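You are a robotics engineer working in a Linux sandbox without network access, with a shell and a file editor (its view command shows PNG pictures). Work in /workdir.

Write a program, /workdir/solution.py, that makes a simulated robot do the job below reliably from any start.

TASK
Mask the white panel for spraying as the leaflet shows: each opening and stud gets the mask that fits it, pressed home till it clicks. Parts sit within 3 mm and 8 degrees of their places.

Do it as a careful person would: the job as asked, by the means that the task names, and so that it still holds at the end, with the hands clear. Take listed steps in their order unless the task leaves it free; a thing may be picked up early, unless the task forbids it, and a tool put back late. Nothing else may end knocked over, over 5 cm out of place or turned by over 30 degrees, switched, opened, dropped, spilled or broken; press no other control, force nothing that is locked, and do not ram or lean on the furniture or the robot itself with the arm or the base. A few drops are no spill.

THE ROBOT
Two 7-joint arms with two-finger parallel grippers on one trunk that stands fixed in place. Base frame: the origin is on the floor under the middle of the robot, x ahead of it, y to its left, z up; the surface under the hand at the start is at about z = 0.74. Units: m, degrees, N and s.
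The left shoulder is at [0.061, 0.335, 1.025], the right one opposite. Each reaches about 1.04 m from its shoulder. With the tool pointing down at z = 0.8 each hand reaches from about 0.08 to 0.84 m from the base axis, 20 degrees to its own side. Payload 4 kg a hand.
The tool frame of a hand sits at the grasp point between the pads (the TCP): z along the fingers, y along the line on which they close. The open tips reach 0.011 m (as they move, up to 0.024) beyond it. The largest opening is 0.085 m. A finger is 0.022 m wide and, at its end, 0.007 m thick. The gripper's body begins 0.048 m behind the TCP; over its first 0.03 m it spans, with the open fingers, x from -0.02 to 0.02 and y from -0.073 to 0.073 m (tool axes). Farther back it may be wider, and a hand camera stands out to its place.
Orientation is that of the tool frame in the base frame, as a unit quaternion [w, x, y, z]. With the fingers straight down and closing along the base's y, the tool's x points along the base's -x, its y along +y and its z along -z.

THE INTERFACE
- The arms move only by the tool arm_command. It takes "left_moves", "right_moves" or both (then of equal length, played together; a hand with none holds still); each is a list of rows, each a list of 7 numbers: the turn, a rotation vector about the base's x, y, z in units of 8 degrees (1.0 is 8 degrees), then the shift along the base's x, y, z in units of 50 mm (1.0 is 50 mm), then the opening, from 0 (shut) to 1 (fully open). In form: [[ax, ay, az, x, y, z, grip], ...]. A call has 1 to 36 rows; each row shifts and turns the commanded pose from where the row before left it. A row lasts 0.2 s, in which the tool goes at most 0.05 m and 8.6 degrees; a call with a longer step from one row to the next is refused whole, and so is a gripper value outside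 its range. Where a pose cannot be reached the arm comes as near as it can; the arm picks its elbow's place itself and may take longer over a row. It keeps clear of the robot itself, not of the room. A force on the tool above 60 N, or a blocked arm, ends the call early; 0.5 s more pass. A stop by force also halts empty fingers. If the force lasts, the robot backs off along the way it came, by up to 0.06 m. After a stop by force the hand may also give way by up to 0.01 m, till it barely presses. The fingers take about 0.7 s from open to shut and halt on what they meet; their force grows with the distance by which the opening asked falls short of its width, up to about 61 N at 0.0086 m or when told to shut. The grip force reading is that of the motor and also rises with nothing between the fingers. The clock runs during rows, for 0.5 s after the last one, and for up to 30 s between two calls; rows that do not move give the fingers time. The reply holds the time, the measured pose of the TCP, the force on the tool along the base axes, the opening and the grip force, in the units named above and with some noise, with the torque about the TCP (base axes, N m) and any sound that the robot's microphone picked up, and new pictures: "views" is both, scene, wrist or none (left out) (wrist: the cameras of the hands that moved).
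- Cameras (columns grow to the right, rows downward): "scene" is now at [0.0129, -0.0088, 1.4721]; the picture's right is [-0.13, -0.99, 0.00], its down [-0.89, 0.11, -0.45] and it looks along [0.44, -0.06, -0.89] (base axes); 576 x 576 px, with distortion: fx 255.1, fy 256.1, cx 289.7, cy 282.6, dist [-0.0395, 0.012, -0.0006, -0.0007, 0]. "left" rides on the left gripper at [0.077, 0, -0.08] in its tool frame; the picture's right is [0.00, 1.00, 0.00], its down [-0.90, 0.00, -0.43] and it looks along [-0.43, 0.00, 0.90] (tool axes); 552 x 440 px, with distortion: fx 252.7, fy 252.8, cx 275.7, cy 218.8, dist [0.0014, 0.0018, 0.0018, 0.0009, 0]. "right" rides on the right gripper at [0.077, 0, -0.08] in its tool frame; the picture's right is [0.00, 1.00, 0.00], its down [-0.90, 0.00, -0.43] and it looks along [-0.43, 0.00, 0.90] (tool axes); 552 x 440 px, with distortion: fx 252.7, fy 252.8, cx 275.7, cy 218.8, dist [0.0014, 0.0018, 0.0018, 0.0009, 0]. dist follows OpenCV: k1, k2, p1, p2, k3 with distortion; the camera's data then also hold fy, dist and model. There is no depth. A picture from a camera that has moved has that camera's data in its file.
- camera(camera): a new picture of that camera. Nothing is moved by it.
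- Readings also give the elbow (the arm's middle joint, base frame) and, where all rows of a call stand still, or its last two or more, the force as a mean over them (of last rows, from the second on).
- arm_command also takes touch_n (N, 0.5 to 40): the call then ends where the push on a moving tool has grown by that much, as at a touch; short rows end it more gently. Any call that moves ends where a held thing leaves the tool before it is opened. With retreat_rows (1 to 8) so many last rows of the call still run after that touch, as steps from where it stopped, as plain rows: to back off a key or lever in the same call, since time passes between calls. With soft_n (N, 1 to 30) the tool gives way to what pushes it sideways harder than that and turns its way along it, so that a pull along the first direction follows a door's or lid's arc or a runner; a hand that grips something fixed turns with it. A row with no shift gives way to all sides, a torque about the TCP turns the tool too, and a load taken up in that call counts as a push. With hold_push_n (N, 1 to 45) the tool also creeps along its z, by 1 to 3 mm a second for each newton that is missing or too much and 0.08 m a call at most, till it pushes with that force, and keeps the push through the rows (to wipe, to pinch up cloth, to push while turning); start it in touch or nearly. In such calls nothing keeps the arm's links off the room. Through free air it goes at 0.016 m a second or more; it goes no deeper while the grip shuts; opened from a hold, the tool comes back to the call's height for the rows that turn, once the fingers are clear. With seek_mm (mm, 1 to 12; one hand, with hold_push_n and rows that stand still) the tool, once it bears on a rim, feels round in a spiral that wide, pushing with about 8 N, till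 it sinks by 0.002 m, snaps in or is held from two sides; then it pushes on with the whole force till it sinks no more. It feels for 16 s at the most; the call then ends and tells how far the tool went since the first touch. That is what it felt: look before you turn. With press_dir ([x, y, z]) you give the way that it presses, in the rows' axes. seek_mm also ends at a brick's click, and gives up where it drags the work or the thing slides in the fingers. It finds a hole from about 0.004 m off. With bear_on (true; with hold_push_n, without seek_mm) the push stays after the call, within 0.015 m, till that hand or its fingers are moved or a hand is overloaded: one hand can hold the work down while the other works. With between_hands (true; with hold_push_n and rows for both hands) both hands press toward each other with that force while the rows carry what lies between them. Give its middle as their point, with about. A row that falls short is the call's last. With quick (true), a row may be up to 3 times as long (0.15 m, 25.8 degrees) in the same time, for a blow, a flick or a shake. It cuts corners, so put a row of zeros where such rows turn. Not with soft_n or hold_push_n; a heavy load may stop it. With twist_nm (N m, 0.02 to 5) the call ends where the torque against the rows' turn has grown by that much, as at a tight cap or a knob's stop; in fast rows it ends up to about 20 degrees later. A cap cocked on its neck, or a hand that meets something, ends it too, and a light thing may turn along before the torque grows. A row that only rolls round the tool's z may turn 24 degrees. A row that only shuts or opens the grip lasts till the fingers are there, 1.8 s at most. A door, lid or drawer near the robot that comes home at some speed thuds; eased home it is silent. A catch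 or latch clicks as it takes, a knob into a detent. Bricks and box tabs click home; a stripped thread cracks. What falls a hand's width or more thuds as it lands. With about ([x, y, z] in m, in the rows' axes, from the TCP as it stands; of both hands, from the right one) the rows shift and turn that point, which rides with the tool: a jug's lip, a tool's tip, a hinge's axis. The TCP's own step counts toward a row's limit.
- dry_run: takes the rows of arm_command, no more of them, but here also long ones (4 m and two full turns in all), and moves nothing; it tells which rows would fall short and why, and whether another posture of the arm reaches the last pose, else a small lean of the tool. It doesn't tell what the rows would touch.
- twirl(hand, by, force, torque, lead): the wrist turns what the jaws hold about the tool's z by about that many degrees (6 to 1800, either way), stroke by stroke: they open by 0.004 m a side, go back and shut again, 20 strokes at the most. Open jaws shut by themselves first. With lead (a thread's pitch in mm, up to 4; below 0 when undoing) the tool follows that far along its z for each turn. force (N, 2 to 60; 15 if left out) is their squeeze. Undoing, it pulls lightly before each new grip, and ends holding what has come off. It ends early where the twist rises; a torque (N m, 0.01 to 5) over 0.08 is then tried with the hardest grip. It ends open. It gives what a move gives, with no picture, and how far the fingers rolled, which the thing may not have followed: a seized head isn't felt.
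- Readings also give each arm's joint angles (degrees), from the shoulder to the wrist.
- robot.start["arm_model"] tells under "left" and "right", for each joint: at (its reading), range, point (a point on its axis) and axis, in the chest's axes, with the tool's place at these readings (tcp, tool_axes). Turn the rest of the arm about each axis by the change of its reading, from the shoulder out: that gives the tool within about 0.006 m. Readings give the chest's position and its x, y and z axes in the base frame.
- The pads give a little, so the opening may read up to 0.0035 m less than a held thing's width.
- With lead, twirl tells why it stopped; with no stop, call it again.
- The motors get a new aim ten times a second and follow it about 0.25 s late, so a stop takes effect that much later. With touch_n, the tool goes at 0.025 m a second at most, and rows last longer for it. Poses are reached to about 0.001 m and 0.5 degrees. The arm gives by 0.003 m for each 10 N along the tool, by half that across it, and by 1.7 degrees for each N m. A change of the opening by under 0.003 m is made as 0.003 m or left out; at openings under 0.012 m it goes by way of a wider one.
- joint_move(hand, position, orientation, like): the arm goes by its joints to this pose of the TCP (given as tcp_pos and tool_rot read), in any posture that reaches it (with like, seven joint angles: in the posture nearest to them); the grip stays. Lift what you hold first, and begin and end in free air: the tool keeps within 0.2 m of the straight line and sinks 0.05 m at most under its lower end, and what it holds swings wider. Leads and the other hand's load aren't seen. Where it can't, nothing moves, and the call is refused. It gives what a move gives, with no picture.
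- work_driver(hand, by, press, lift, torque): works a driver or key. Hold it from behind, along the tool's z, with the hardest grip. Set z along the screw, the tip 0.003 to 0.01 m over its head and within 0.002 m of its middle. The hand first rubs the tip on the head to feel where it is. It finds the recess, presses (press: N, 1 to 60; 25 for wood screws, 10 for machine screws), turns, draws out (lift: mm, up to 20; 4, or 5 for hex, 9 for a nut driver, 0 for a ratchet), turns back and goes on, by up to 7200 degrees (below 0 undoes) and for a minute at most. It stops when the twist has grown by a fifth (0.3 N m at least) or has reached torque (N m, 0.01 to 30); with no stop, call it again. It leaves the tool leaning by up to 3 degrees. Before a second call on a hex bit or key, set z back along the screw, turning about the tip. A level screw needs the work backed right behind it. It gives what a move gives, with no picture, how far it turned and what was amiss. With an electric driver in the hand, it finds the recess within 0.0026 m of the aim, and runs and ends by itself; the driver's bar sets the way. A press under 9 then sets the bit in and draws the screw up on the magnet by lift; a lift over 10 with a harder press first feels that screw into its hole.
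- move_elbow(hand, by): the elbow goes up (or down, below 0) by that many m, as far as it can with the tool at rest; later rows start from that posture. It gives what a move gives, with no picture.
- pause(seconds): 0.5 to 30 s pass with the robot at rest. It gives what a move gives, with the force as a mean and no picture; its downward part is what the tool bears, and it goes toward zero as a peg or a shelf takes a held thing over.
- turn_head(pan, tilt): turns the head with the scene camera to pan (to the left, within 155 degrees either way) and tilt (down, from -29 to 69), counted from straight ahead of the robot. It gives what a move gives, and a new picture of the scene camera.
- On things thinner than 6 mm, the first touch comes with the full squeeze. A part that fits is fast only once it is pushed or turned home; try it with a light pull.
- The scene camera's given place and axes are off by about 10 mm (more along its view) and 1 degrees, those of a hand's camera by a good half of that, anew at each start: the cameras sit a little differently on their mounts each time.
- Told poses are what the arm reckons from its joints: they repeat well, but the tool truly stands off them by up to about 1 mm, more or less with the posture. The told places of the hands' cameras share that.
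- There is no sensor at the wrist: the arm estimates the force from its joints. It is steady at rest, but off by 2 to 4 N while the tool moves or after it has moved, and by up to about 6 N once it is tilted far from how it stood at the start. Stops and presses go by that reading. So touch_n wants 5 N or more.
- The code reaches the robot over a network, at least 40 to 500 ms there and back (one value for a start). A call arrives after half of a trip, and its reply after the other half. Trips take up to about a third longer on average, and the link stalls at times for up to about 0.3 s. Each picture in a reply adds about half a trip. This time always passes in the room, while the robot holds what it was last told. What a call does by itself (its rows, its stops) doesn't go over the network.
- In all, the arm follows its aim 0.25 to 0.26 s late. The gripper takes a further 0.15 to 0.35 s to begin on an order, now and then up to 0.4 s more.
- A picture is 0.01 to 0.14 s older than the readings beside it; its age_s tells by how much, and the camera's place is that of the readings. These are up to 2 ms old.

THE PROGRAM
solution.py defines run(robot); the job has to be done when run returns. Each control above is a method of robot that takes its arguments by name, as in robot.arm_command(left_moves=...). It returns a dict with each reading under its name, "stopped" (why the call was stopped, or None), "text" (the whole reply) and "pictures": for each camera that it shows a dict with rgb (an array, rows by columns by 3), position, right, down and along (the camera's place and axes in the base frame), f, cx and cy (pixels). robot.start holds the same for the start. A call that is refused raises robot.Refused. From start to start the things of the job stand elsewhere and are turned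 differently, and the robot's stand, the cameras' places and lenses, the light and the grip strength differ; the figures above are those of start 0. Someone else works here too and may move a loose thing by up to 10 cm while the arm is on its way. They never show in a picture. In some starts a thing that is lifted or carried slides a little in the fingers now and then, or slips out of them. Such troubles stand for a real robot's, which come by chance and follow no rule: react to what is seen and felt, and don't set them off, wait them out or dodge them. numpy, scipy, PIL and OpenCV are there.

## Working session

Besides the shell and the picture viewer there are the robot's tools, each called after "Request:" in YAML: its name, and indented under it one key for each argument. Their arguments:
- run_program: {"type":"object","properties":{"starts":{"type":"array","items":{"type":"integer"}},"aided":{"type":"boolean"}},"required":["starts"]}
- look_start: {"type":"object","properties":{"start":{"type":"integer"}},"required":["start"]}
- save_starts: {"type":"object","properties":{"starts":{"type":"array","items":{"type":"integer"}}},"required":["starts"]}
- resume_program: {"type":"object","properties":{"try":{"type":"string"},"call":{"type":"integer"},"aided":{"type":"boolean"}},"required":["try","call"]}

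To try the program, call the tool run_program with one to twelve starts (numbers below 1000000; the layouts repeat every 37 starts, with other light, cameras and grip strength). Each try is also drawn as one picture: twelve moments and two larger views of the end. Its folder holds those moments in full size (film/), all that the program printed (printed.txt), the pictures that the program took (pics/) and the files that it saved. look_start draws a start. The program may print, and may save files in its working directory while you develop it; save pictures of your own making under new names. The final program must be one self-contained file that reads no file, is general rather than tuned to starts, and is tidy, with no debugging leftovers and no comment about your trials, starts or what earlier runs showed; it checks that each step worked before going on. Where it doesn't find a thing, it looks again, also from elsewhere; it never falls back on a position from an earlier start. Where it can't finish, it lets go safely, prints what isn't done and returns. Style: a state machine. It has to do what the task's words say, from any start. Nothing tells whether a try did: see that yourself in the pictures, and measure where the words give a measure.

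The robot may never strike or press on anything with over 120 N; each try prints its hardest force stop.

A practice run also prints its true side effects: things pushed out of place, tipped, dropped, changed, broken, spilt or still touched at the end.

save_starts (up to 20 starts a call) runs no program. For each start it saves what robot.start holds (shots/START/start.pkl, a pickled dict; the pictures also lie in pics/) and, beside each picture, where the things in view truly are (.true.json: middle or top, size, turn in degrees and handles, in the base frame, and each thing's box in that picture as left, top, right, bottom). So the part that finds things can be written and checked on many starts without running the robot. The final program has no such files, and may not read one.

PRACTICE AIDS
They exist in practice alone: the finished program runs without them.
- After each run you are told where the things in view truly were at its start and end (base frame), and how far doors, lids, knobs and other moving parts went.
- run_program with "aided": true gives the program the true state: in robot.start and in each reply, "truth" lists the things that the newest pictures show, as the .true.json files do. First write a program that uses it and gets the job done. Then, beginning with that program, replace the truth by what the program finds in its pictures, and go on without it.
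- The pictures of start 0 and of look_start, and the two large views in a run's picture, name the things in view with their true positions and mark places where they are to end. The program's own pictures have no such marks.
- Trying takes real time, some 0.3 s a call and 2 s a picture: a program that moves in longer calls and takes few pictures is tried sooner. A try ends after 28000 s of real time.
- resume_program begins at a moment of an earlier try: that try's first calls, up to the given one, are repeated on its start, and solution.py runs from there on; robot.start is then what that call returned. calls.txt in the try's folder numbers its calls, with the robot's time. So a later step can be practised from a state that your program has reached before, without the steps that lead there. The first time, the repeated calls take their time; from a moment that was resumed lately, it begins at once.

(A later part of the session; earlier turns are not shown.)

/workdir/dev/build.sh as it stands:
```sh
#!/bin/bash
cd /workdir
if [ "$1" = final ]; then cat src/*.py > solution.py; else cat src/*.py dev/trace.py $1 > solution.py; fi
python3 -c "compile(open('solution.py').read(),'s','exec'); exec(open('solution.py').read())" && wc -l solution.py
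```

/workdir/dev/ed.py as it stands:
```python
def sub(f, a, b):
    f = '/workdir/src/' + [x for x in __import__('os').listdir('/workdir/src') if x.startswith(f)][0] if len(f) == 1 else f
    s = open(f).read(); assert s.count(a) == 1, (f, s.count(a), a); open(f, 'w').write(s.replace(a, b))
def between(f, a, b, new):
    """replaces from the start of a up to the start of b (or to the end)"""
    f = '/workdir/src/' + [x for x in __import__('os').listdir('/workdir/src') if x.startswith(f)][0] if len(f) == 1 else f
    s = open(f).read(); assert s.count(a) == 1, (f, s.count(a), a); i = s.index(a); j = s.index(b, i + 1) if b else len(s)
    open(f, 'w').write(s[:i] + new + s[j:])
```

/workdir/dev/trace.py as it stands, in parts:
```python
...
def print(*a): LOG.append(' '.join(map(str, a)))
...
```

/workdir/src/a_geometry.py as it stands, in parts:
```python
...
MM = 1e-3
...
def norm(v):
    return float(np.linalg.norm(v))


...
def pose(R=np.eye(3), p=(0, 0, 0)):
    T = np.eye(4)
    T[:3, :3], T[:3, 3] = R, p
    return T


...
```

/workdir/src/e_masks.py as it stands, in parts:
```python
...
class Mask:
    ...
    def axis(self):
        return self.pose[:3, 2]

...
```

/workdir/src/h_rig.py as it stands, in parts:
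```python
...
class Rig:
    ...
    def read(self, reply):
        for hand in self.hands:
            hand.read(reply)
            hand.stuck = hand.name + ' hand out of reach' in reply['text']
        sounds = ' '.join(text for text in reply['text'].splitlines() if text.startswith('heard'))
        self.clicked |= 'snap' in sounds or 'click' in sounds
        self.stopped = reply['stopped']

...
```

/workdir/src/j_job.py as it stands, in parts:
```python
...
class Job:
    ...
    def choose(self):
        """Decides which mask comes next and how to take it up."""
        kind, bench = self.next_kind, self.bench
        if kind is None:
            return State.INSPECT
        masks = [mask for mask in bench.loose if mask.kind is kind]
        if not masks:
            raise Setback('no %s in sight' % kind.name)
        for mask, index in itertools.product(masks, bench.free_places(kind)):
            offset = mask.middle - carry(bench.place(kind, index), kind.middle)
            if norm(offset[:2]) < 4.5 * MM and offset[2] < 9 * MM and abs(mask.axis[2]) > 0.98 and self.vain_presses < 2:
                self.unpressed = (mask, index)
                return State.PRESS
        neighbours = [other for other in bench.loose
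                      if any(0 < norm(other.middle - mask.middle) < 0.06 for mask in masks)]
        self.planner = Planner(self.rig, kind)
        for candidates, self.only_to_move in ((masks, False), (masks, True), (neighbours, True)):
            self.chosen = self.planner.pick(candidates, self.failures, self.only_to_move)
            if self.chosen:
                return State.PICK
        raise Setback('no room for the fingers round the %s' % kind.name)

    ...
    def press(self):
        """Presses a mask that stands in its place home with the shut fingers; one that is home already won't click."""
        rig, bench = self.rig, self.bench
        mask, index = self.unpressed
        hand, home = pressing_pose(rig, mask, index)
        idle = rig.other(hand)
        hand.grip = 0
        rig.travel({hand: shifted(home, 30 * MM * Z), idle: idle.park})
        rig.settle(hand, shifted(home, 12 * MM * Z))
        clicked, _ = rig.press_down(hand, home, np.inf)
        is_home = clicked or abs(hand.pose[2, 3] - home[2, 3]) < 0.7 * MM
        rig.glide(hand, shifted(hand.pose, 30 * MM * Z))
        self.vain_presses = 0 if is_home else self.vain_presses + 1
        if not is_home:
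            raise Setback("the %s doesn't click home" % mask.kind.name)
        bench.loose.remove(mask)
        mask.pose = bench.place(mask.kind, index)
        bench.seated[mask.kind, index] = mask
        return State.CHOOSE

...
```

```bash
cd /workdir && for d in runs/053_*; do echo "== $d"; grep -v "reg \|found\|UNFLIP\|JOINT\|not done" $d/log.txt | grep -v "^    fit.*terr.*xxx" | cut -c1-200; done
```

```text
== runs/053_start372
[0 0s] LOCATE 
[19 30s] PICK black [-178  203   16] tilt 0 left cost 0.6 lean 0 pitch 0 w 11 gap 4.0 
    fit 0.96 d [-0.3 -0.6  0.1] 0.0deg terr [-0.   0.1 -0. ] 0
[27 58s] SEAT left open 11.5 pitch 0
    fit 0.88 d [ 0.5  0.4 -1.4] 1.5deg terr [ 0.2  0.1 -1.3] 1
    fit 0.88 d [ 0.3  0.5 -1.4] 1.8deg terr [ 0.   0.2 -1.3] 2
    INJECT -4
    press 8:3.0[0.6,-0.3] 8(-2,0) o12.1 | 12:2.8[0.5,-0.4] 13(-2,1) o12.1 | 3:3.2[0.6,-0.3] 4(-0,0) o12.1
    fit 0.92 d [ 0.3 -0.1 -1.5] 0.6deg terr [ 0.1  0.2 -1.4] 1
[43 90s] PRESS 
    press 8:1.9[0.2,0.4] 10(-2,-2) o0.0 | 22:1.7[0.0,0.5] 23(-3,-1) o0.0 | 34:0.7[-0.8,0.5] 36(-6,-2) o0.0* | 3:0.8[-0.4,0.6] 4(-3,-0) o0.0*
[52 115s] PICK purple [168 272   8] tilt 96 left cost 1.7 lean 6 pitch 90 w 31 gap 4.0 
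    fit 0.94 d [0.4 0.1 0. ] 0.5deg terr [ 0.6 -0.3 -0.8] 0
[60 133s] HAND_OVER left open 29.5 pitch 90
    fit 0.95 d [ 0.  -0.8 -1.3] 1.6deg terr [-0.1 -0.4 -1.9] -1
[70 156s] SEAT right open 11.5 pitch 0
    text: left hand out of reach, approached as far as the arm can: row 12 (row 12: the arm would meet the robot's body; short by 0.001 m and 3.0 degrees)
    fit 0.91 d [1.7 0.6 0.9] 0.5deg terr [ 0.7 -0.4 -0.9] 0
    INJECT 4
    press 8:1.5[1.0,0.0] 9(-1,-4) o12.1 | 12:1.5[1.1,0.1] 14(-2,-5) o12.1 | 3:1.7[1.2,0.1] 4(-0,-4) o12.1
    fit 0.96 d [ 0.2  0.1 -1.4] 0.5deg terr [ 0.2  0.5 -1.2] 1
[94 225s] PRESS 
    press 8:2.1[0.7,-0.7] 7(0,0) o0.0 | 22:1.1[0.4,-0.7] 21(-1,1) o0.0* | 3:1.2[0.6,-0.9] 3(0,0) o0.0*
[102 248s] FINISH 
END calls 104 sim 254 real 237 seated 2
== runs/053_start375
[0 0s] LOCATE 
[19 22s] PICK black [-88 332  15] tilt 0 left cost 0.5 lean 0 pitch 0 w 11 gap 4.0 
    fit 0.96 d [ 0.3 -0.2  0. ] 0.0deg terr [ 0.6 -0.3 -0. ] 0
[27 47s] SEAT left open 11.5 pitch 0
    stopped: stopped in row 5 (left hand): the held thing left the tool; the commanded pose is now the measured one
seat: stopped in row 5 (left hand): the held thing left the tool; the commanded pose is now the measured one
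[28 49s] RECOVER left open 0.0 pitch 0
[30 51s] SURVEY 
[49 74s] PICK black [-60 266  29] tilt 0 left cost 0.5 lean 0 pitch 0 w 11 gap 4.0 
    fit 0.95 d [-0.2  0.   0. ] 0.0deg terr [ 0.6 -0.2 -0.2] 0
[55 96s] SEAT left open 11.5 pitch 0
    fit 0.85 d [ 1.9 -0.1  0.3] 0.2deg terr [ 0.6  0.1 -0.9] 0
    fit 0.85 d [1.6 0.1 0.2] 2.6deg terr [ 0.4  0.3 -1. ] 2
    INJECT -4
    press 8:2.5[0.9,-0.2] 9(-2,2) o12.0 | 12:1.6[1.2,-0.1] 13(-3,2) o12.0 | 3:2.6[0.9,0.0] 5(-2,1) o12.0
    fit 0.91 d [ 0.2  0.1 -1.6] 0.8deg terr [ 0.6  0.2 -0.6] 1
[68 121s] PRESS 
    press 8:1.6[0.3,-0.5] 8(-2,1) o0.0 | 22:1.5[0.2,-0.6] 23(-4,2) o0.0 | 34:0.5[-0.5,-0.4] 36(-2,3) o0.0* | 3:0.6[-0.1,-0.6] 3(-1,1) o0.0*
[77 144s] PICK purple [137 322   8] tilt 96 left cost 1.7 lean 4 pitch 100 w 31 gap 4.0 
    fit 0.92 d [ 0.5  0.3 -0. ] 0.1deg terr [-0.3 -0.1 -0.8] 1
[85 159s] HAND_OVER left open 29.6 pitch 100
    fit 0.87 d [-0.  -1.8 -0.5] 0.6deg terr [-0.1 -2.9 -0.6] 1
    fit 0.87 d [-0.  -1.7 -0.5] 0.6deg terr [-0.1 -2.9 -0.6] 1
[96 181s] SEAT right open 11.5 pitch 0
    fit 0.92 d [ 1.1  0.1 -2.8] 0.8deg terr [ 0.7 -0.1 -0.7] -0
    INJECT 5
    press 8:2.2[0.8,-0.1] 8(-1,-3) o12.0 | 12:1.6[0.8,-0.2] 13(-1,-3) o12.0 | 3:2.6[1.0,0.0] 3(-0,-3) o12.0
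    fit 0.93 d [ 0.4  0.1 -1.5] 0.9deg terr [ 0.8  0.2 -0.5] 1
[113 220s] PRESS 
    press 8:1.4[0.4,-0.7] 10(-2,0) o0.0 | 22:1.2[-0.0,-0.8] 24(-2,1) o0.0 | 34:0.5[-0.4,-0.5] 38(-5,3) o0.0* | 3:0.6[-0.0,-0.5] 5(-1,0) o0.0*
[122 243s] FINISH 
END calls 124 sim 248 real 238 seated 2
== runs/053_start377
[0 0s] LOCATE 
[26 51s] PICK black [ 97 317  16] tilt 0 left cost 0.5 lean 0 pitch 0 w 11 gap 4.0 
    fit 0.96 d [ 0.5  0.5 -0. ] 0.0deg terr [ 1.4 -0.6 -0. ] 0
[34 77s] SEAT left open 11.2 pitch 0
    fit 0.83 d [ 0.8 -0.4 -1.1] 0.8deg terr [ 1.2 -0.8 -1.6] 1
    fit 0.84 d [ 0.7 -0.3 -1.1] 0.9deg terr [ 1.2 -0.8 -1.6] 1
    INJECT 5
    press 8:3.0[1.0,0.6] 8(-1,2) o12.0 | 12:2.2[0.9,0.5] 13(-1,2) o12.0 | 3:3.1[1.2,0.5] 4(-1,1) o12.0
    fit 0.93 d [ 0.2  0.  -1.3] 0.6deg terr [ 0.3 -0.4 -1. ] 1
[48 105s] PRESS 
    press 8:1.8[-0.4,-0.5] 9(-3,-0) o0.0 | 22:1.6[-0.7,-0.6] 23(-4,1) o0.0 | 34:0.5[-1.3,-0.0] 36(-4,2) o0.0* | 3:0.7[-0.8,-0.2] 4(-2,-0) o0.0*
[57 128s] PICK purple [ 34 302   8] tilt 96 left cost 4.2 lean 4 pitch 100 w 31 gap 1.5 
    fit 0.93 d [-0.1  0.3 -0. ] 0.3deg terr [ 0.7  0.1 -0.8] 0
[65 143s] HAND_OVER left open 29.6 pitch 100
    fit 0.95 d [ 0.  -0.1 -2.3] 1.3deg terr [ 0.2 -0.5 -1.7] -0
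[76 166s] SEAT right open 11.2 pitch 0
    fit 0.93 d [0.1 0.  1.2] 0.3deg terr [ 0.4 -1.1 -0.9] 0
    INJECT 4
    press 8:1.9[0.3,-0.4] 7(-2,-1) o12.0 | 12:1.4[0.3,-0.3] 11(-2,-2) o12.0 | 3:2.2[0.6,0.0] 3(-1,-2) o12.0
    fit 0.96 d [ 0.4 -0.1 -1.3] 0.7deg terr [ 0.1 -0.5 -1.1] 1
[94 205s] PRESS 
    press 8:1.8[-0.4,1.1] 9(-1,-1) o0.0 | 22:1.5[-0.8,1.3] 22(-3,-1) o0.0 | 34:0.6[-1.0,1.1] 35(-5,-3) o0.0* | 3:0.8[0.0,1.0] 3(-2,-1) o0.0*
[103 228s] FINISH 
END calls 105 sim 234 real 202 seated 2
== runs/053_start379
[0 0s] LOCATE 
[19 23s] PICK black [-94 333  15] tilt 0 left cost 0.5 lean 0 pitch 0 w 11 gap 4.0 
    fit 0.96 d [-1.1 -0.2  0. ] 0.0deg terr [-0.9 -0.2  0. ] 0
[27 50s] SEAT left open 11.5 pitch 0
    fit 0.85 d [ 1.6 -1.6 -4.2] 0.7deg terr [ 0.4  0.7 -1.1] -1
    fit 0.85 d [ 1.3 -1.3 -4.4] 5.1deg terr [ 0.1  1.  -1.4] 3
    INJECT -5
    press 8:1.5[0.1,-0.5] 8(-2,2) o11.9 | 12:1.4[0.1,-0.5] 12(-3,1) o11.9 | 3:2.5[0.4,-0.5] 3(-2,1) o11.9
    fit 0.92 d [ 0.2  0.  -1.5] 0.6deg terr [ 0.9  0.3 -0.7] 1
[43 77s] PRESS 
    press 8:1.7[0.5,0.1] 8(-1,2) o0.0 | 22:1.5[0.3,-0.0] 24(-2,2) o0.0 | 34:0.3[-0.3,0.2] 37(-4,5) o0.0* | 3:0.4[-0.0,-0.0] 4(0,1) o0.0*
[52 100s] PICK purple [-180  302    8] tilt 97 left cost 1.7 lean 3 pitch 100 w 31 gap 4.0 
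    fit 0.93 d [ 0.  -0.5 -0. ] 0.1deg terr [ 0.2 -0.9 -0.8] 1
[60 116s] HAND_OVER left open 29.5 pitch 100
    fit 0.85 d [-0.  -2.4 -0.4] 0.2deg terr [ 0.5 -3.4  0.7] 0
    fit 0.85 d [-0.  -2.4 -0.4] 0.2deg terr [ 0.5 -3.3  0.6] 0
[71 138s] SEAT right open 11.2 pitch 0
    fit 0.91 d [ 1.  -0.6 -4.2] 0.3deg terr [ 1.4  0.1 -0.3] 0
    INJECT -4
    press 8:1.1[0.5,0.4] 8(-1,-2) o11.9 | 12:1.0[0.7,0.2] 14(-3,-3) o11.9 | 3:1.3[0.8,0.4] 5(-2,-2) o11.9
    fit 0.95 d [ 0.3 -0.2 -1.3] 0.7deg terr [ 0.9  0.1 -0.5] 1
[86 171s] PRESS 
    press 8:1.6[0.7,-0.3] 8(-0,1) o0.0 | 22:0.6[0.4,0.0] 24(-2,3) o0.0* | 3:0.6[0.7,-0.3] 3(-0,2) o0.0*
[93 190s] FINISH 
END calls 95 sim 196 real 182 seated 2
```

```bash
cd /workdir && python3 - <<'E'
import sys; sys.path.insert(0,'dev')
from ed import *
sub('j', "is_home = clicked or abs(hand.pose[2, 3] - home[2, 3]) < 0.7 * MM", "is_home = clicked or -0.7 * MM < hand.pose[2, 3] - home[2, 3] < 1.2 * MM")
sub('j', "if norm(offset[:2]) < 4.5 * MM and offset[2] < 9 * MM and abs(mask.axis[2]) > 0.98 and self.vain_presses < 2:", "if norm(offset[:2]) < 4 * MM and offset[2] < 9 * MM and abs(mask.axis[2]) > 0.98 and self.vain_presses < 2:")
E
awk 'length>120' src/*.py; dev/build.sh
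cat > dev/ends.py <<'E'
import sys,glob,re
for d in sorted(sum((glob.glob('runs/%s_*'%p) for p in sys.argv[1:]),[])):
    try: L=open(d+'/log.txt').read().splitlines()
    except Exception: continue
    print('==',d,L[-1])
    last=''
    for l in L:
        if l.startswith('['): last=l
        if re.match(r'[a-z ]+: ',l) and not l.startswith(' ') or 'would meet' in l or 'blocked' in l: print('   ',last[:60],'=>',l.strip()[:130])
E
```

```text
2312 solution.py
```

Request:
run_program:
  starts: [380,381,382,383,384,385,386,387]

```text
start 380: the program ran to its end; ended at 1113 s after 538 calls; force stops 0; side effects: none; picture: runs/054_start380/film.png
truly, at the start (base frame, m): window mask middle [0.594, 0.22, 0.755], turned -91.0 degrees; slot mask middle [0.418, 0.106, 0.748], turned 16.0 degrees; slot mask middle [0.478, -0.092, 0.748], turned 127.0 degrees; large masking plug middle [0.398, -0.249, 0.757], turned 82.0 degrees; medium masking plug middle [0.422, 0.005, 0.749], turned 160.0 degrees; medium masking plug middle [0.409, -0.431, 0.749], turned -140.0 degrees; masking cap middle [0.675, -0.302, 0.749], turned 38.0 degrees; masking cap middle [0.428, -0.327, 0.746], turned 16.0 degrees; masking cap middle [0.502, -0.279, 0.76], turned 28.0 degrees; small masking plug middle [0.477, -0.002, 0.747], turned -2.0 degrees; small masking plug middle [0.453, -0.195, 0.747], turned -37.0 degrees; small masking plug middle [0.417, -0.127, 0.747], turned -66.0 degrees; small masking plug middle [0.483, -0.052, 0.747], turned 59.0 degrees; sample cover middle [0.485, 0.36, 0.755], turned 0.0 degrees; leaflet middle [0.784, -0.1, 0.873], turned -90.0 degrees; retaining ring middle [0.49, -0.51, 0.748], turned 90.0 degrees
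truly, at the end (base frame, m): window mask middle [0.611, -0.07, 0.79], turned -90.0 degrees; slot mask middle [0.575, -0.182, 0.79], turned -90.0 degrees; slot mask middle [0.575, -0.018, 0.79], turned 91.0 degrees; large masking plug middle [0.611, -0.144, 0.79], turned 169.0 degrees; medium masking plug middle [0.545, -0.088, 0.79], turned -139.0 degrees; medium masking plug middle [0.539, -0.048, 0.79], turned 136.0 degrees; masking cap middle [0.567, -0.138, 0.794], turned -60.0 degrees; masking cap middle [0.529, -0.124, 0.794], turned 9.0 degrees; masking cap middle [0.529, -0.158, 0.794], turned 13.0 degrees; small masking plug middle [0.527, -0.006, 0.79], turned -149.0 degrees; small masking plug middle [0.527, -0.194, 0.79], turned -5.0 degrees; small masking plug middle [0.623, -0.006, 0.79], turned -151.0 degrees; small masking plug middle [0.623, -0.194, 0.79], turned -155.0 degrees; sample cover middle [0.485, 0.36, 0.755], turned 0.0 degrees; brown mailer right inner wall middle [0.365, 0.443, 0.741], turned to 0.0 degrees (shut 90.0, open 0.0); brown mailer right wall top middle [0.365, 0.475, 0.741], turned to 0.0 degrees (shut 90.0, open 0.0)
truly, parts that move: brown mailer right inner wall turns from 90 (shut) to 0 (open) degrees: 0 at the start, 0 to 0 on the way, 0 at the end; brown mailer right wall top turns from 90 (shut) to 0 (open) degrees: 0 at the start, 0 to 0 on the way, 0 at the end
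END calls 538 sim 1113 real 1054 seated 13

start 381: the program ran to its end; ended at 963 s after 505 calls; force stops 0; side effects: none; picture: runs/054_start381/film.png
truly, at the start (base frame, m): window mask middle [0.732, 0.328, 0.755], turned 116.0 degrees; slot mask middle [0.529, 0.015, 0.748], turned 59.0 degrees; slot mask middle [0.536, 0.332, 0.748], turned 115.0 degrees; large masking plug middle [0.67, -0.225, 0.761], turned -90.0 degrees; medium masking plug middle [0.53, -0.112, 0.749], turned -127.0 degrees; medium masking plug middle [0.458, -0.048, 0.749], turned 155.0 degrees; masking cap middle [0.577, -0.323, 0.746], turned 123.0 degrees; masking cap middle [0.507, -0.307, 0.746], turned -11.0 degrees; masking cap middle [0.481, 0.032, 0.746], turned -65.0 degrees; small masking plug middle [0.449, 0.274, 0.747], turned 50.0 degrees; small masking plug middle [0.458, 0.105, 0.747], turned 18.0 degrees; small masking plug middle [0.52, 0.151, 0.747], turned 109.0 degrees; small masking plug middle [0.527, -0.038, 0.747], turned -139.0 degrees; retaining ring middle [0.54, -0.41, 0.748], turned 90.0 degrees; sample cover middle [0.535, 0.46, 0.755], turned 0.0 degrees
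truly, at the end (base frame, m): window mask middle [0.661, 0.03, 0.79], turned 90.0 degrees; slot mask middle [0.625, 0.082, 0.79], turned 91.0 degrees; slot mask middle [0.625, -0.082, 0.79], turned -90.0 degrees; large masking plug middle [0.661, -0.044, 0.79], turned 103.0 degrees; medium masking plug middle [0.589, 0.052, 0.79], turned 175.0 degrees; medium masking plug middle [0.595, 0.012, 0.79], turned -138.0 degrees; masking cap middle [0.617, -0.038, 0.794], turned -162.0 degrees; masking cap middle [0.579, -0.058, 0.794], turned -158.0 degrees; masking cap middle [0.579, -0.024, 0.794], turned -134.0 degrees; small masking plug middle [0.577, -0.094, 0.79], turned 153.0 degrees; small masking plug middle [0.577, 0.094, 0.79], turned 153.0 degrees; small masking plug middle [0.673, -0.094, 0.79], turned 149.0 degrees; small masking plug middle [0.673, 0.094, 0.79], turned -136.0 degrees; sample cover middle [0.535, 0.46, 0.755], turned 0.0 degrees; retaining ring middle [0.54, -0.41, 0.748], turned 90.0 degrees; brown mailer right inner wall middle [0.415, 0.543, 0.741], turned to 0.0 degrees (shut 90.0, open 0.0)
truly, parts that move: brown mailer right inner wall turns from 90 (shut) to 0 (open) degrees: 0 at the start, 0 to 0 on the way, 0 at the end; brown mailer right wall top turns from 90 (shut) to 0 (open) degrees: 0 at the start, 0 to 0 on the way, 0 at the end
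END calls 505 sim 963 real 907 seated 13

start 382: the program ran to its end; ended at 1035 s after 590 calls; force stops 0; side effects: none; picture: runs/054_start382/film.png
truly, at the start (base frame, m): window mask middle [0.515, 0.125, 0.755], turned 94.0 degrees; slot mask middle [0.476, 0.437, 0.748], turned -96.0 degrees; slot mask middle [0.442, 0.308, 0.748], turned 21.0 degrees; large masking plug middle [0.565, -0.235, 0.757], turned 155.0 degrees; medium masking plug middle [0.441, 0.127, 0.749], turned -15.0 degrees; medium masking plug middle [0.765, -0.195, 0.749], turned -76.0 degrees; masking cap middle [0.536, 0.018, 0.746], turned -172.0 degrees; masking cap middle [0.448, 0.022, 0.746], turned 170.0 degrees; masking cap middle [0.503, -0.044, 0.746], turned -45.0 degrees; small masking plug middle [0.467, 0.177, 0.747], turned -88.0 degrees; small masking plug middle [0.659, 0.424, 0.747], turned 180.0 degrees; small masking plug middle [0.489, 0.056, 0.747], turned -58.0 degrees; retaining ring middle [0.54, -0.31, 0.748], turned 90.0 degrees; air cap middle [0.54, -0.39, 0.758], turned -90.0 degrees; clogged nozzle middle [0.65, -0.337, 0.762], turned 90.0 degrees; sample cover middle [0.535, 0.56, 0.755], turned 0.0 degrees
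truly, at the end (base frame, m): window mask middle [0.661, 0.13, 0.79], turned -90.0 degrees; slot mask middle [0.625, 0.018, 0.79], turned -90.0 degrees; slot mask middle [0.625, 0.182, 0.79], turned -90.0 degrees; large masking plug middle [0.661, 0.056, 0.79], turned 23.0 degrees; medium masking plug middle [0.595, 0.112, 0.79], turned 153.0 degrees; medium masking plug middle [0.589, 0.152, 0.79], turned -165.0 degrees; masking cap middle [0.579, 0.042, 0.794], turned 130.0 degrees; masking cap middle [0.617, 0.062, 0.794], turned -164.0 degrees; masking cap middle [0.579, 0.076, 0.794], turned -128.0 degrees; small masking plug middle [0.673, 0.006, 0.79], turned 148.0 degrees; small masking plug middle [0.577, 0.006, 0.79], turned 152.0 degrees; small masking plug middle [0.673, 0.194, 0.79], turned -147.0 degrees; small masking plug middle [0.577, 0.194, 0.79], turned 166.0 degrees; air cap middle [0.54, -0.39, 0.758], turned -90.0 degrees; retaining ring middle [0.54, -0.31, 0.748], turned 90.0 degrees; sample cover middle [0.535, 0.56, 0.755], turned 0.0 degrees
truly, parts that move: brown mailer right inner wall turns from 90 (shut) to 0 (open) degrees: 0 at the start, 0 to 0 on the way, 0 at the end; brown mailer right wall top turns from 90 (shut) to 0 (open) degrees: 0 at the start, 0 to 0 on the way, 0 at the end; brown mailer right outer wall turns from 90 (shut) to 0 (open) degrees: -0 at the start, -0 to -0 on the way, -0 at the end; brown mailer right lid wing turns from 90 (shut) to 0 (open) degrees: 0 at the start, 0 to 0 on the way, 0 at the end
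END calls 590 sim 1035 real 980 seated 13

start 383: the program ran to its end; ended at 997 s after 510 calls; force stops 0; side effects: none; picture: runs/054_start383/film.png
truly, at the start (base frame, m): window mask middle [0.412, 0.062, 0.755], turned 92.0 degrees; slot mask middle [0.663, 0.275, 0.748], turned 49.0 degrees; slot mask middle [0.51, 0.29, 0.748], turned 161.0 degrees; large masking plug middle [0.417, -0.148, 0.757], turned 131.0 degrees; medium masking plug middle [0.482, -0.046, 0.749], turned 143.0 degrees; medium masking plug middle [0.737, -0.24, 0.749], turned -3.0 degrees; masking cap middle [0.476, -0.13, 0.746], turned 75.0 degrees; masking cap middle [0.706, -0.324, 0.746], turned -17.0 degrees; masking cap middle [0.509, -0.356, 0.746], turned -118.0 degrees; small masking plug middle [0.477, 0.032, 0.747], turned -152.0 degrees; small masking plug middle [0.397, -0.079, 0.747], turned -99.0 degrees; small masking plug middle [0.412, 0.141, 0.747], turned 151.0 degrees; small masking plug middle [0.478, 0.106, 0.747], turned -15.0 degrees; sample cover middle [0.485, 0.41, 0.755], turned 0.0 degrees; retaining ring middle [0.49, -0.46, 0.748], turned 90.0 degrees
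truly, at the end (base frame, m): window mask middle [0.611, -0.02, 0.79], turned 90.0 degrees; slot mask middle [0.575, 0.032, 0.79], turned -90.0 degrees; slot mask middle [0.575, -0.132, 0.79], turned -90.0 degrees; large masking plug middle [0.611, -0.094, 0.79], turned -26.0 degrees; medium masking plug middle [0.539, 0.002, 0.79], turned -162.0 degrees; medium masking plug middle [0.545, -0.038, 0.79], turned -138.0 degrees; masking cap middle [0.529, -0.074, 0.794], turned 47.0 degrees; masking cap middle [0.567, -0.088, 0.794], turned 16.0 degrees; masking cap middle [0.529, -0.108, 0.794], turned 9.0 degrees; small masking plug middle [0.527, 0.044, 0.79], turned -163.0 degrees; small masking plug middle [0.623, 0.044, 0.79], turned -148.0 degrees; small masking plug middle [0.623, -0.144, 0.79], turned 154.0 degrees; small masking plug middle [0.527, -0.144, 0.79], turned -136.0 degrees; sample cover middle [0.485, 0.41, 0.755], turned 0.0 degrees; retaining ring middle [0.49, -0.46, 0.748], turned 90.0 degrees; brown mailer right inner wall middle [0.365, 0.493, 0.741], turned to 0.0 degrees (shut 90.0, open 0.0)
truly, parts that move: brown mailer right inner wall turns from 90 (shut) to 0 (open) degrees: 0 at the start, 0 to 0 on the way, 0 at the end; brown mailer right wall top turns from 90 (shut) to 0 (open) degrees: 0 at the start, 0 to 0 on the way, 0 at the end
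END calls 510 sim 997 real 940 seated 13

start 384: the program ran to its end; ended at 1072 s after 535 calls; force stops 0; side effects: none; picture: runs/054_start384/film.png
truly, at the start (base frame, m): window mask middle [0.67, 0.125, 0.762], turned -90.0 degrees; slot mask middle [0.495, -0.002, 0.748], turned 116.0 degrees; slot mask middle [0.443, -0.007, 0.748], turned -94.0 degrees; large masking plug middle [0.724, -0.43, 0.757], turned -179.0 degrees; medium masking plug middle [0.706, -0.262, 0.749], turned 178.0 degrees; medium masking plug middle [0.45, -0.219, 0.749], turned -134.0 degrees; masking cap middle [0.62, -0.299, 0.755], turned -3.0 degrees; masking cap middle [0.502, -0.152, 0.746], turned 15.0 degrees; masking cap middle [0.474, -0.265, 0.746], turned -74.0 degrees; small masking plug middle [0.453, 0.153, 0.747], turned -37.0 degrees; small masking plug middle [0.528, -0.131, 0.747], turned -150.0 degrees; small masking plug middle [0.464, 0.231, 0.747], turned -64.0 degrees; small masking plug middle [0.514, -0.208, 0.747], turned 2.0 degrees; retaining ring middle [0.54, -0.51, 0.748], turned 90.0 degrees; air cap middle [0.54, -0.59, 0.758], turned -90.0 degrees; clogged nozzle middle [0.65, -0.537, 0.762], turned 90.0 degrees
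truly, at the end (base frame, m): window mask middle [0.661, -0.07, 0.79], turned -90.0 degrees; slot mask middle [0.625, -0.182, 0.79], turned -90.0 degrees; slot mask middle [0.625, -0.018, 0.79], turned -90.0 degrees; large masking plug middle [0.661, -0.144, 0.79], turned -163.0 degrees; medium masking plug middle [0.595, -0.088, 0.79], turned -128.0 degrees; medium masking plug middle [0.589, -0.048, 0.79], turned 115.0 degrees; masking cap middle [0.617, -0.138, 0.794], turned -1.0 degrees; masking cap middle [0.579, -0.124, 0.794], turned 44.0 degrees; masking cap middle [0.579, -0.158, 0.794], turned 158.0 degrees; small masking plug middle [0.577, -0.194, 0.79], turned -20.0 degrees; small masking plug middle [0.673, -0.006, 0.79], turned -138.0 degrees; small masking plug middle [0.673, -0.194, 0.79], turned -28.0 degrees; small masking plug middle [0.577, -0.006, 0.79], turned -147.0 degrees; brown mailer right inner wall middle [0.415, 0.443, 0.741], turned to 0.0 degrees (shut 90.0, open 0.0); brown mailer right wall top middle [0.415, 0.475, 0.741], turned to 0.0 degrees (shut 90.0, open 0.0); brown mailer right outer wall middle [0.415, 0.508, 0.741], turned to -0.0 degrees (shut 90.0, open 0.0)
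truly, parts that move: brown mailer right inner wall turns from 90 (shut) to 0 (open) degrees: 0 at the start, 0 to 0 on the way, 0 at the end; brown mailer right wall top turns from 90 (shut) to 0 (open) degrees: 0 at the start, 0 to 0 on the way, 0 at the end; brown mailer right outer wall turns from 90 (shut) to 0 (open) degrees: -0 at the start, -0 to -0 on the way, -0 at the end
END calls 535 sim 1072 real 1022 seated 13

start 385: the program ran to its end; ended at 473 s after 253 calls; force stops 0; side effects: none; picture: runs/054_start385/film.png
truly, at the start (base frame, m): window mask middle [0.818, 0.174, 0.755], turned 68.0 degrees; slot mask middle [0.536, 0.015, 0.748], turned 98.0 degrees; slot mask middle [0.619, 0.196, 0.751], turned -165.0 degrees; large masking plug middle [0.724, -0.427, 0.757], turned -35.0 degrees; medium masking plug middle [0.77, -0.042, 0.749], turned -25.0 degrees; medium masking plug middle [0.614, -0.255, 0.749], turned -4.0 degrees; masking cap middle [0.552, -0.169, 0.746], turned -88.0 degrees; masking cap middle [0.485, -0.294, 0.746], turned -70.0 degrees; masking cap middle [0.489, -0.24, 0.746], turned -175.0 degrees; small masking plug middle [0.505, 0.118, 0.747], turned -88.0 degrees; small masking plug middle [0.587, -0.099, 0.747], turned 97.0 degrees; small masking plug middle [0.485, -0.11, 0.747], turned 62.0 degrees; small masking plug middle [0.515, 0.23, 0.747], turned -91.0 degrees; sample cover middle [0.585, 0.36, 0.755], turned 0.0 degrees; leaflet middle [0.884, -0.1, 0.873], turned -90.0 degrees; retaining ring middle [0.59, -0.51, 0.748], turned 90.0 degrees
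truly, at the end (base frame, m): window mask middle [0.539, -0.051, 0.755], turned 90.0 degrees; slot mask middle [0.536, 0.015, 0.748], turned 98.0 degrees; slot mask middle [0.619, 0.196, 0.751], turned -165.0 degrees; large masking plug middle [0.724, -0.427, 0.757], turned -35.0 degrees; medium masking plug middle [0.614, -0.255, 0.749], turned -4.0 degrees; masking cap middle [0.552, -0.169, 0.746], turned -88.0 degrees; masking cap middle [0.485, -0.294, 0.746], turned -70.0 degrees; masking cap middle [0.489, -0.24, 0.746], turned -175.0 degrees; small masking plug middle [0.505, 0.118, 0.747], turned -88.0 degrees; small masking plug middle [0.587, -0.099, 0.747], turned 97.0 degrees; small masking plug middle [0.485, -0.11, 0.747], turned 62.0 degrees; small masking plug middle [0.515, 0.23, 0.747], turned -91.0 degrees; brown mailer right inner wall middle [0.465, 0.443, 0.741], turned to 0.0 degrees (shut 90.0, open 0.0); brown mailer right wall top middle [0.465, 0.475, 0.741], turned to 0.0 degrees (shut 90.0, open 0.0); brown mailer right front ear middle [0.378, 0.514, 0.741], turned to -0.0 degrees (shut 90.0, open 0.0); brown mailer right outer wall middle [0.465, 0.507, 0.741], turned to -0.0 degrees (shut 90.0, open 0.0)
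truly, parts that move: brown mailer right inner wall turns from 90 (shut) to 0 (open) degrees: 0 at the start, 0 to 0 on the way, 0 at the end; brown mailer right wall top turns from 90 (shut) to 0 (open) degrees: 0 at the start, 0 to 0 on the way, 0 at the end; brown mailer right front ear turns from 90 (shut) to 0 (open) degrees: -0 at the start, -0 to -0 on the way, -0 at the end; brown mailer right outer wall turns from 90 (shut) to 0 (open) degrees: -0 at the start, -0 to -0 on the way, -0 at the end
not done: 1 x window mask
not done: 2 x slot mask
not done: 1 x large plug
not done: 2 x medium plug
not done: 3 x cap
not done: 4 x small plug
END calls 253 sim 472 real 463 seated 0

start 386: the program ran to its end; ended at 1241 s after 612 calls; force stops 0; side effects: none; picture: runs/054_start386/film.png
truly, at the start (base frame, m): window mask middle [0.556, 0.14, 0.755], turned 0.0 degrees; slot mask middle [0.555, 0.049, 0.748], turned -83.0 degrees; slot mask middle [0.644, 0.145, 0.748], turned 117.0 degrees; large masking plug middle [0.63, -0.117, 0.757], turned -125.0 degrees; medium masking plug middle [0.572, -0.328, 0.749], turned 171.0 degrees; medium masking plug middle [0.566, -0.123, 0.749], turned -19.0 degrees; masking cap middle [0.582, -0.025, 0.746], turned 134.0 degrees; masking cap middle [0.551, -0.175, 0.746], turned -119.0 degrees; masking cap middle [0.73, -0.2, 0.76], turned 10.0 degrees; small masking plug middle [0.614, 0.084, 0.747], turned 41.0 degrees; small masking plug middle [0.687, 0.159, 0.747], turned -14.0 degrees; small masking plug middle [0.845, 0.306, 0.747], turned 156.0 degrees; small masking plug middle [0.54, -0.01, 0.747], turned -127.0 degrees; retaining ring middle [0.64, -0.41, 0.748], turned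 90.0 degrees; sample cover middle [0.635, 0.46, 0.755], turned 0.0 degrees; air cap middle [0.64, -0.49, 0.758], turned -90.0 degrees
truly, at the end (base frame, m): window mask middle [0.761, 0.03, 0.79], turned -90.0 degrees; slot mask middle [0.725, 0.082, 0.79], turned -89.0 degrees; slot mask middle [0.725, -0.082, 0.79], turned 90.0 degrees; large masking plug middle [0.761, -0.044, 0.79], turned 119.0 degrees; medium masking plug middle [0.689, 0.052, 0.79], turned -156.0 degrees; medium masking plug middle [0.695, 0.012, 0.79], turned -164.0 degrees; masking cap middle [0.679, -0.024, 0.794], turned -158.0 degrees; masking cap middle [0.717, -0.038, 0.794], turned -8.0 degrees; small masking plug middle [0.773, 0.094, 0.79], turned -131.0 degrees; small masking plug middle [0.773, -0.094, 0.79], turned -25.0 degrees; small masking plug middle [0.677, 0.094, 0.79], turned -6.0 degrees; brown mailer right inner wall middle [0.515, 0.544, 0.741], turned to 0.0 degrees (shut 90.0, open 0.0); brown mailer right wall top middle [0.515, 0.575, 0.741], turned to 0.0 degrees (shut 90.0, open 0.0); brown mailer right front ear middle [0.428, 0.614, 0.741], turned to -0.0 degrees (shut 90.0, open 0.0); sample cover middle [0.635, 0.46, 0.755], turned 0.0 degrees; retaining ring middle [0.64, -0.41, 0.748], turned 90.0 degrees
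truly, parts that move: brown mailer right inner wall turns from 90 (shut) to 0 (open) degrees: 0 at the start, 0 to 0 on the way, 0 at the end; brown mailer right wall top turns from 90 (shut) to 0 (open) degrees: 0 at the start, 0 to 0 on the way, 0 at the end; brown mailer right front ear turns from 90 (shut) to 0 (open) degrees: -0 at the start, -0 to -0 on the way, -0 at the end; brown mailer right outer wall turns from 90 (shut) to 0 (open) degrees: -0 at the start, -0 to -0 on the way, -0 at the end; brown mailer right lid wing turns from 90 (shut) to 0 (open) degrees: 0 at the start, 0 to 0 on the way, 0 at the end
END calls 612 sim 1241 real 1127 seated 13

start 387: the program ran to its end; ended at 966 s after 515 calls; force stops 0; side effects: none; picture: runs/054_start387/film.png
truly, at the start (base frame, m): window mask middle [0.501, 0.425, 0.755], turned -27.0 degrees; slot mask middle [0.392, 0.404, 0.748], turned -135.0 degrees; slot mask middle [0.609, 0.251, 0.748], turned 172.0 degrees; large masking plug middle [0.454, -0.05, 0.757], turned 85.0 degrees; medium masking plug middle [0.441, -0.223, 0.749], turned 74.0 degrees; medium masking plug middle [0.52, -0.047, 0.749], turned -136.0 degrees; masking cap middle [0.4, -0.081, 0.746], turned 44.0 degrees; masking cap middle [0.48, 0.005, 0.746], turned -94.0 degrees; masking cap middle [0.43, -0.1, 0.746], turned -116.0 degrees; small masking plug middle [0.398, 0.144, 0.747], turned -82.0 degrees; small masking plug middle [0.416, 0.336, 0.747], turned -71.0 degrees; small masking plug middle [0.449, 0.087, 0.747], turned 98.0 degrees; small masking plug middle [0.397, 0.273, 0.747], turned -95.0 degrees; sample cover middle [0.485, 0.56, 0.755], turned 0.0 degrees; retaining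 ring middle [0.49, -0.31, 0.748], turned 90.0 degrees
truly, at the end (base frame, m): window mask middle [0.611, 0.13, 0.79], turned -90.0 degrees; slot mask middle [0.575, 0.018, 0.79], turned -91.0 degrees; slot mask middle [0.575, 0.182, 0.79], turned 90.0 degrees; large masking plug middle [0.611, 0.056, 0.79], turned -103.0 degrees; medium masking plug middle [0.545, 0.112, 0.79], turned 30.0 degrees; medium masking plug middle [0.539, 0.152, 0.79], turned -44.0 degrees; masking cap middle [0.567, 0.062, 0.794], turned 9.0 degrees; masking cap middle [0.529, 0.042, 0.794], turned 171.0 degrees; masking cap middle [0.529, 0.076, 0.794], turned 171.0 degrees; small masking plug middle [0.527, 0.006, 0.79], turned -39.0 degrees; small masking plug middle [0.527, 0.194, 0.79], turned -28.0 degrees; small masking plug middle [0.623, 0.006, 0.79], turned 148.0 degrees; small masking plug middle [0.623, 0.194, 0.79], turned 7.0 degrees; air cap middle [0.49, -0.39, 0.758], turned -90.0 degrees; retaining ring middle [0.49, -0.31, 0.748], turned 90.0 degrees; sample cover middle [0.485, 0.56, 0.755], turned 0.0 degrees
truly, parts that move: brown mailer right inner wall turns from 90 (shut) to 0 (open) degrees: 0 at the start, 0 to 0 on the way, 0 at the end
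END calls 515 sim 966 real 924 seated 13
```

```bash
cd /workdir && python3 dev/ends.py 054
```

```text
== runs/054_start380 END calls 538 sim 1113 real 1054 seated 13
    [80 167s] PICK purple [-156  206    8] tilt 96 left cost 3.5 => text: right hand out of reach, approached as far as the arm can: row 4 (row 4: the arm would meet the robot's body; short by 0.039
    [80 167s] PICK purple [-156  206    8] tilt 96 left cost 3.5 => text: right hand out of reach, approached as far as the arm can: row 2 (row 2: the arm would meet the robot's body; short by 0.017
    [471 980s] PICK red [-92  47   7] tilt 92 right cost 1.8 lea => pick: the fingers missed the small plug
== runs/054_start381 END calls 505 sim 963 real 907 seated 13
    [171 332s] PICK blue [ -95 -112   10] tilt 100 right cost 6. => pick: the medium plug slipped as it was lifted
    [335 632s] SEAT left open 9.6 pitch 0 => text: right hand out of reach, approached as far as the arm can: row 16 (row 16: the arm would meet the other arm; short by 0.029 
== runs/054_start382 END calls 590 sim 1035 real 980 seated 13
    [303 560s] PICK yellow [-120 -110    7] tilt 90 right cost 1 => pick: the fingers missed the cap
    [499 887s] SET_DOWN left open 32.5 pitch 91 => set down: stopped in row 3 (left hand): the held thing left the tool; the commanded pose is now the measured one
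== runs/054_start383 END calls 510 sim 997 real 940 seated 13
    [326 652s] SEAT left open 10.3 pitch 0 => seat: the cap doesn't show between the fingers
== runs/054_start384 END calls 535 sim 1072 real 1022 seated 13
    [190 404s] SEAT left open 12.0 pitch 0 => text: right hand out of reach, approached as far as the arm can: row 17 (row 17: the arm would meet the other arm; short by 0.013 
    [225 485s] SEAT left open 9.9 pitch 10 => seat: the cap didn't go in
== runs/054_start385 END calls 253 sim 472 real 463 seated 0
    [19 23s] PICK black [143 273  16] tilt 0 left cost 2.9 lean  => pick: the fingers missed the window mask
    [71 151s] HAND_OVER left open 30.4 pitch 100 => hand over: the second hand missed the window mask
    [84 176s] HAND_OVER left open 30.4 pitch 100 => hand over: the fingers met something on their way in
    [93 187s] HAND_OVER left open 30.4 pitch 100 => hand over: the second hand missed the window mask
    [105 208s] HAND_OVER left open 30.4 pitch 100 => hand over: the second hand missed the window mask
    [132 262s] HAND_OVER left open 30.4 pitch 120 => hand over: the second hand missed the window mask
    [146 290s] HAND_OVER left open 30.4 pitch 120 => hand over: the second hand missed the window mask
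    [158 307s] HAND_OVER left open 30.4 pitch 120 => hand over: the second hand missed the window mask
    [170 323s] HAND_OVER left open 30.4 pitch 120 => hand over: the second hand missed the window mask
    [198 381s] HAND_OVER left open 30.4 pitch 120 => hand over: the second hand missed the window mask
    [211 405s] HAND_OVER left open 30.4 pitch 120 => hand over: the second hand missed the window mask
    [223 422s] HAND_OVER left open 30.4 pitch 120 => hand over: the second hand missed the window mask
    [235 438s] HAND_OVER left open 30.4 pitch 120 => hand over: the second hand missed the window mask
    [252 469s] FINISH  => not done: 1 x window mask
    [252 469s] FINISH  => not done: 2 x slot mask
    [252 469s] FINISH  => not done: 1 x large plug
    [252 469s] FINISH  => not done: 2 x medium plug
    [252 469s] FINISH  => not done: 3 x cap
    [252 469s] FINISH  => not done: 4 x small plug
== runs/054_start386 END calls 612 sim 1241 real 1127 seated 13
    [27 53s] SEAT left open 30.7 pitch 20 => seat: the window mask didn't go in
    [43 92s] SEAT left open 32.0 pitch 20 => seat: the window mask didn't go in
    [62 132s] PICK black [-121   20   19] tilt 56 right cost 2.6 => pick: the window mask is not where it was
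    [132 291s] SEAT left open 22.4 pitch 10 => seat: the slot mask didn't go in
    [412 846s] HAND_OVER right open 13.6 pitch 90 => hand over: stopped in row 13 (right hand): the held thing left the tool; the commanded pose is now the measured one
    [551 1119s] HAND_OVER right open 13.6 pitch 90 => hand over: stopped in row 7 (right hand): the held thing left the tool; the commanded pose is now the measured one
== runs/054_start387 END calls 515 sim 966 real 924 seated 13
    [80 152s] PICK purple [ 34 151   8] tilt 96 left cost 7.9 le => pick: no clear way for the arms
```

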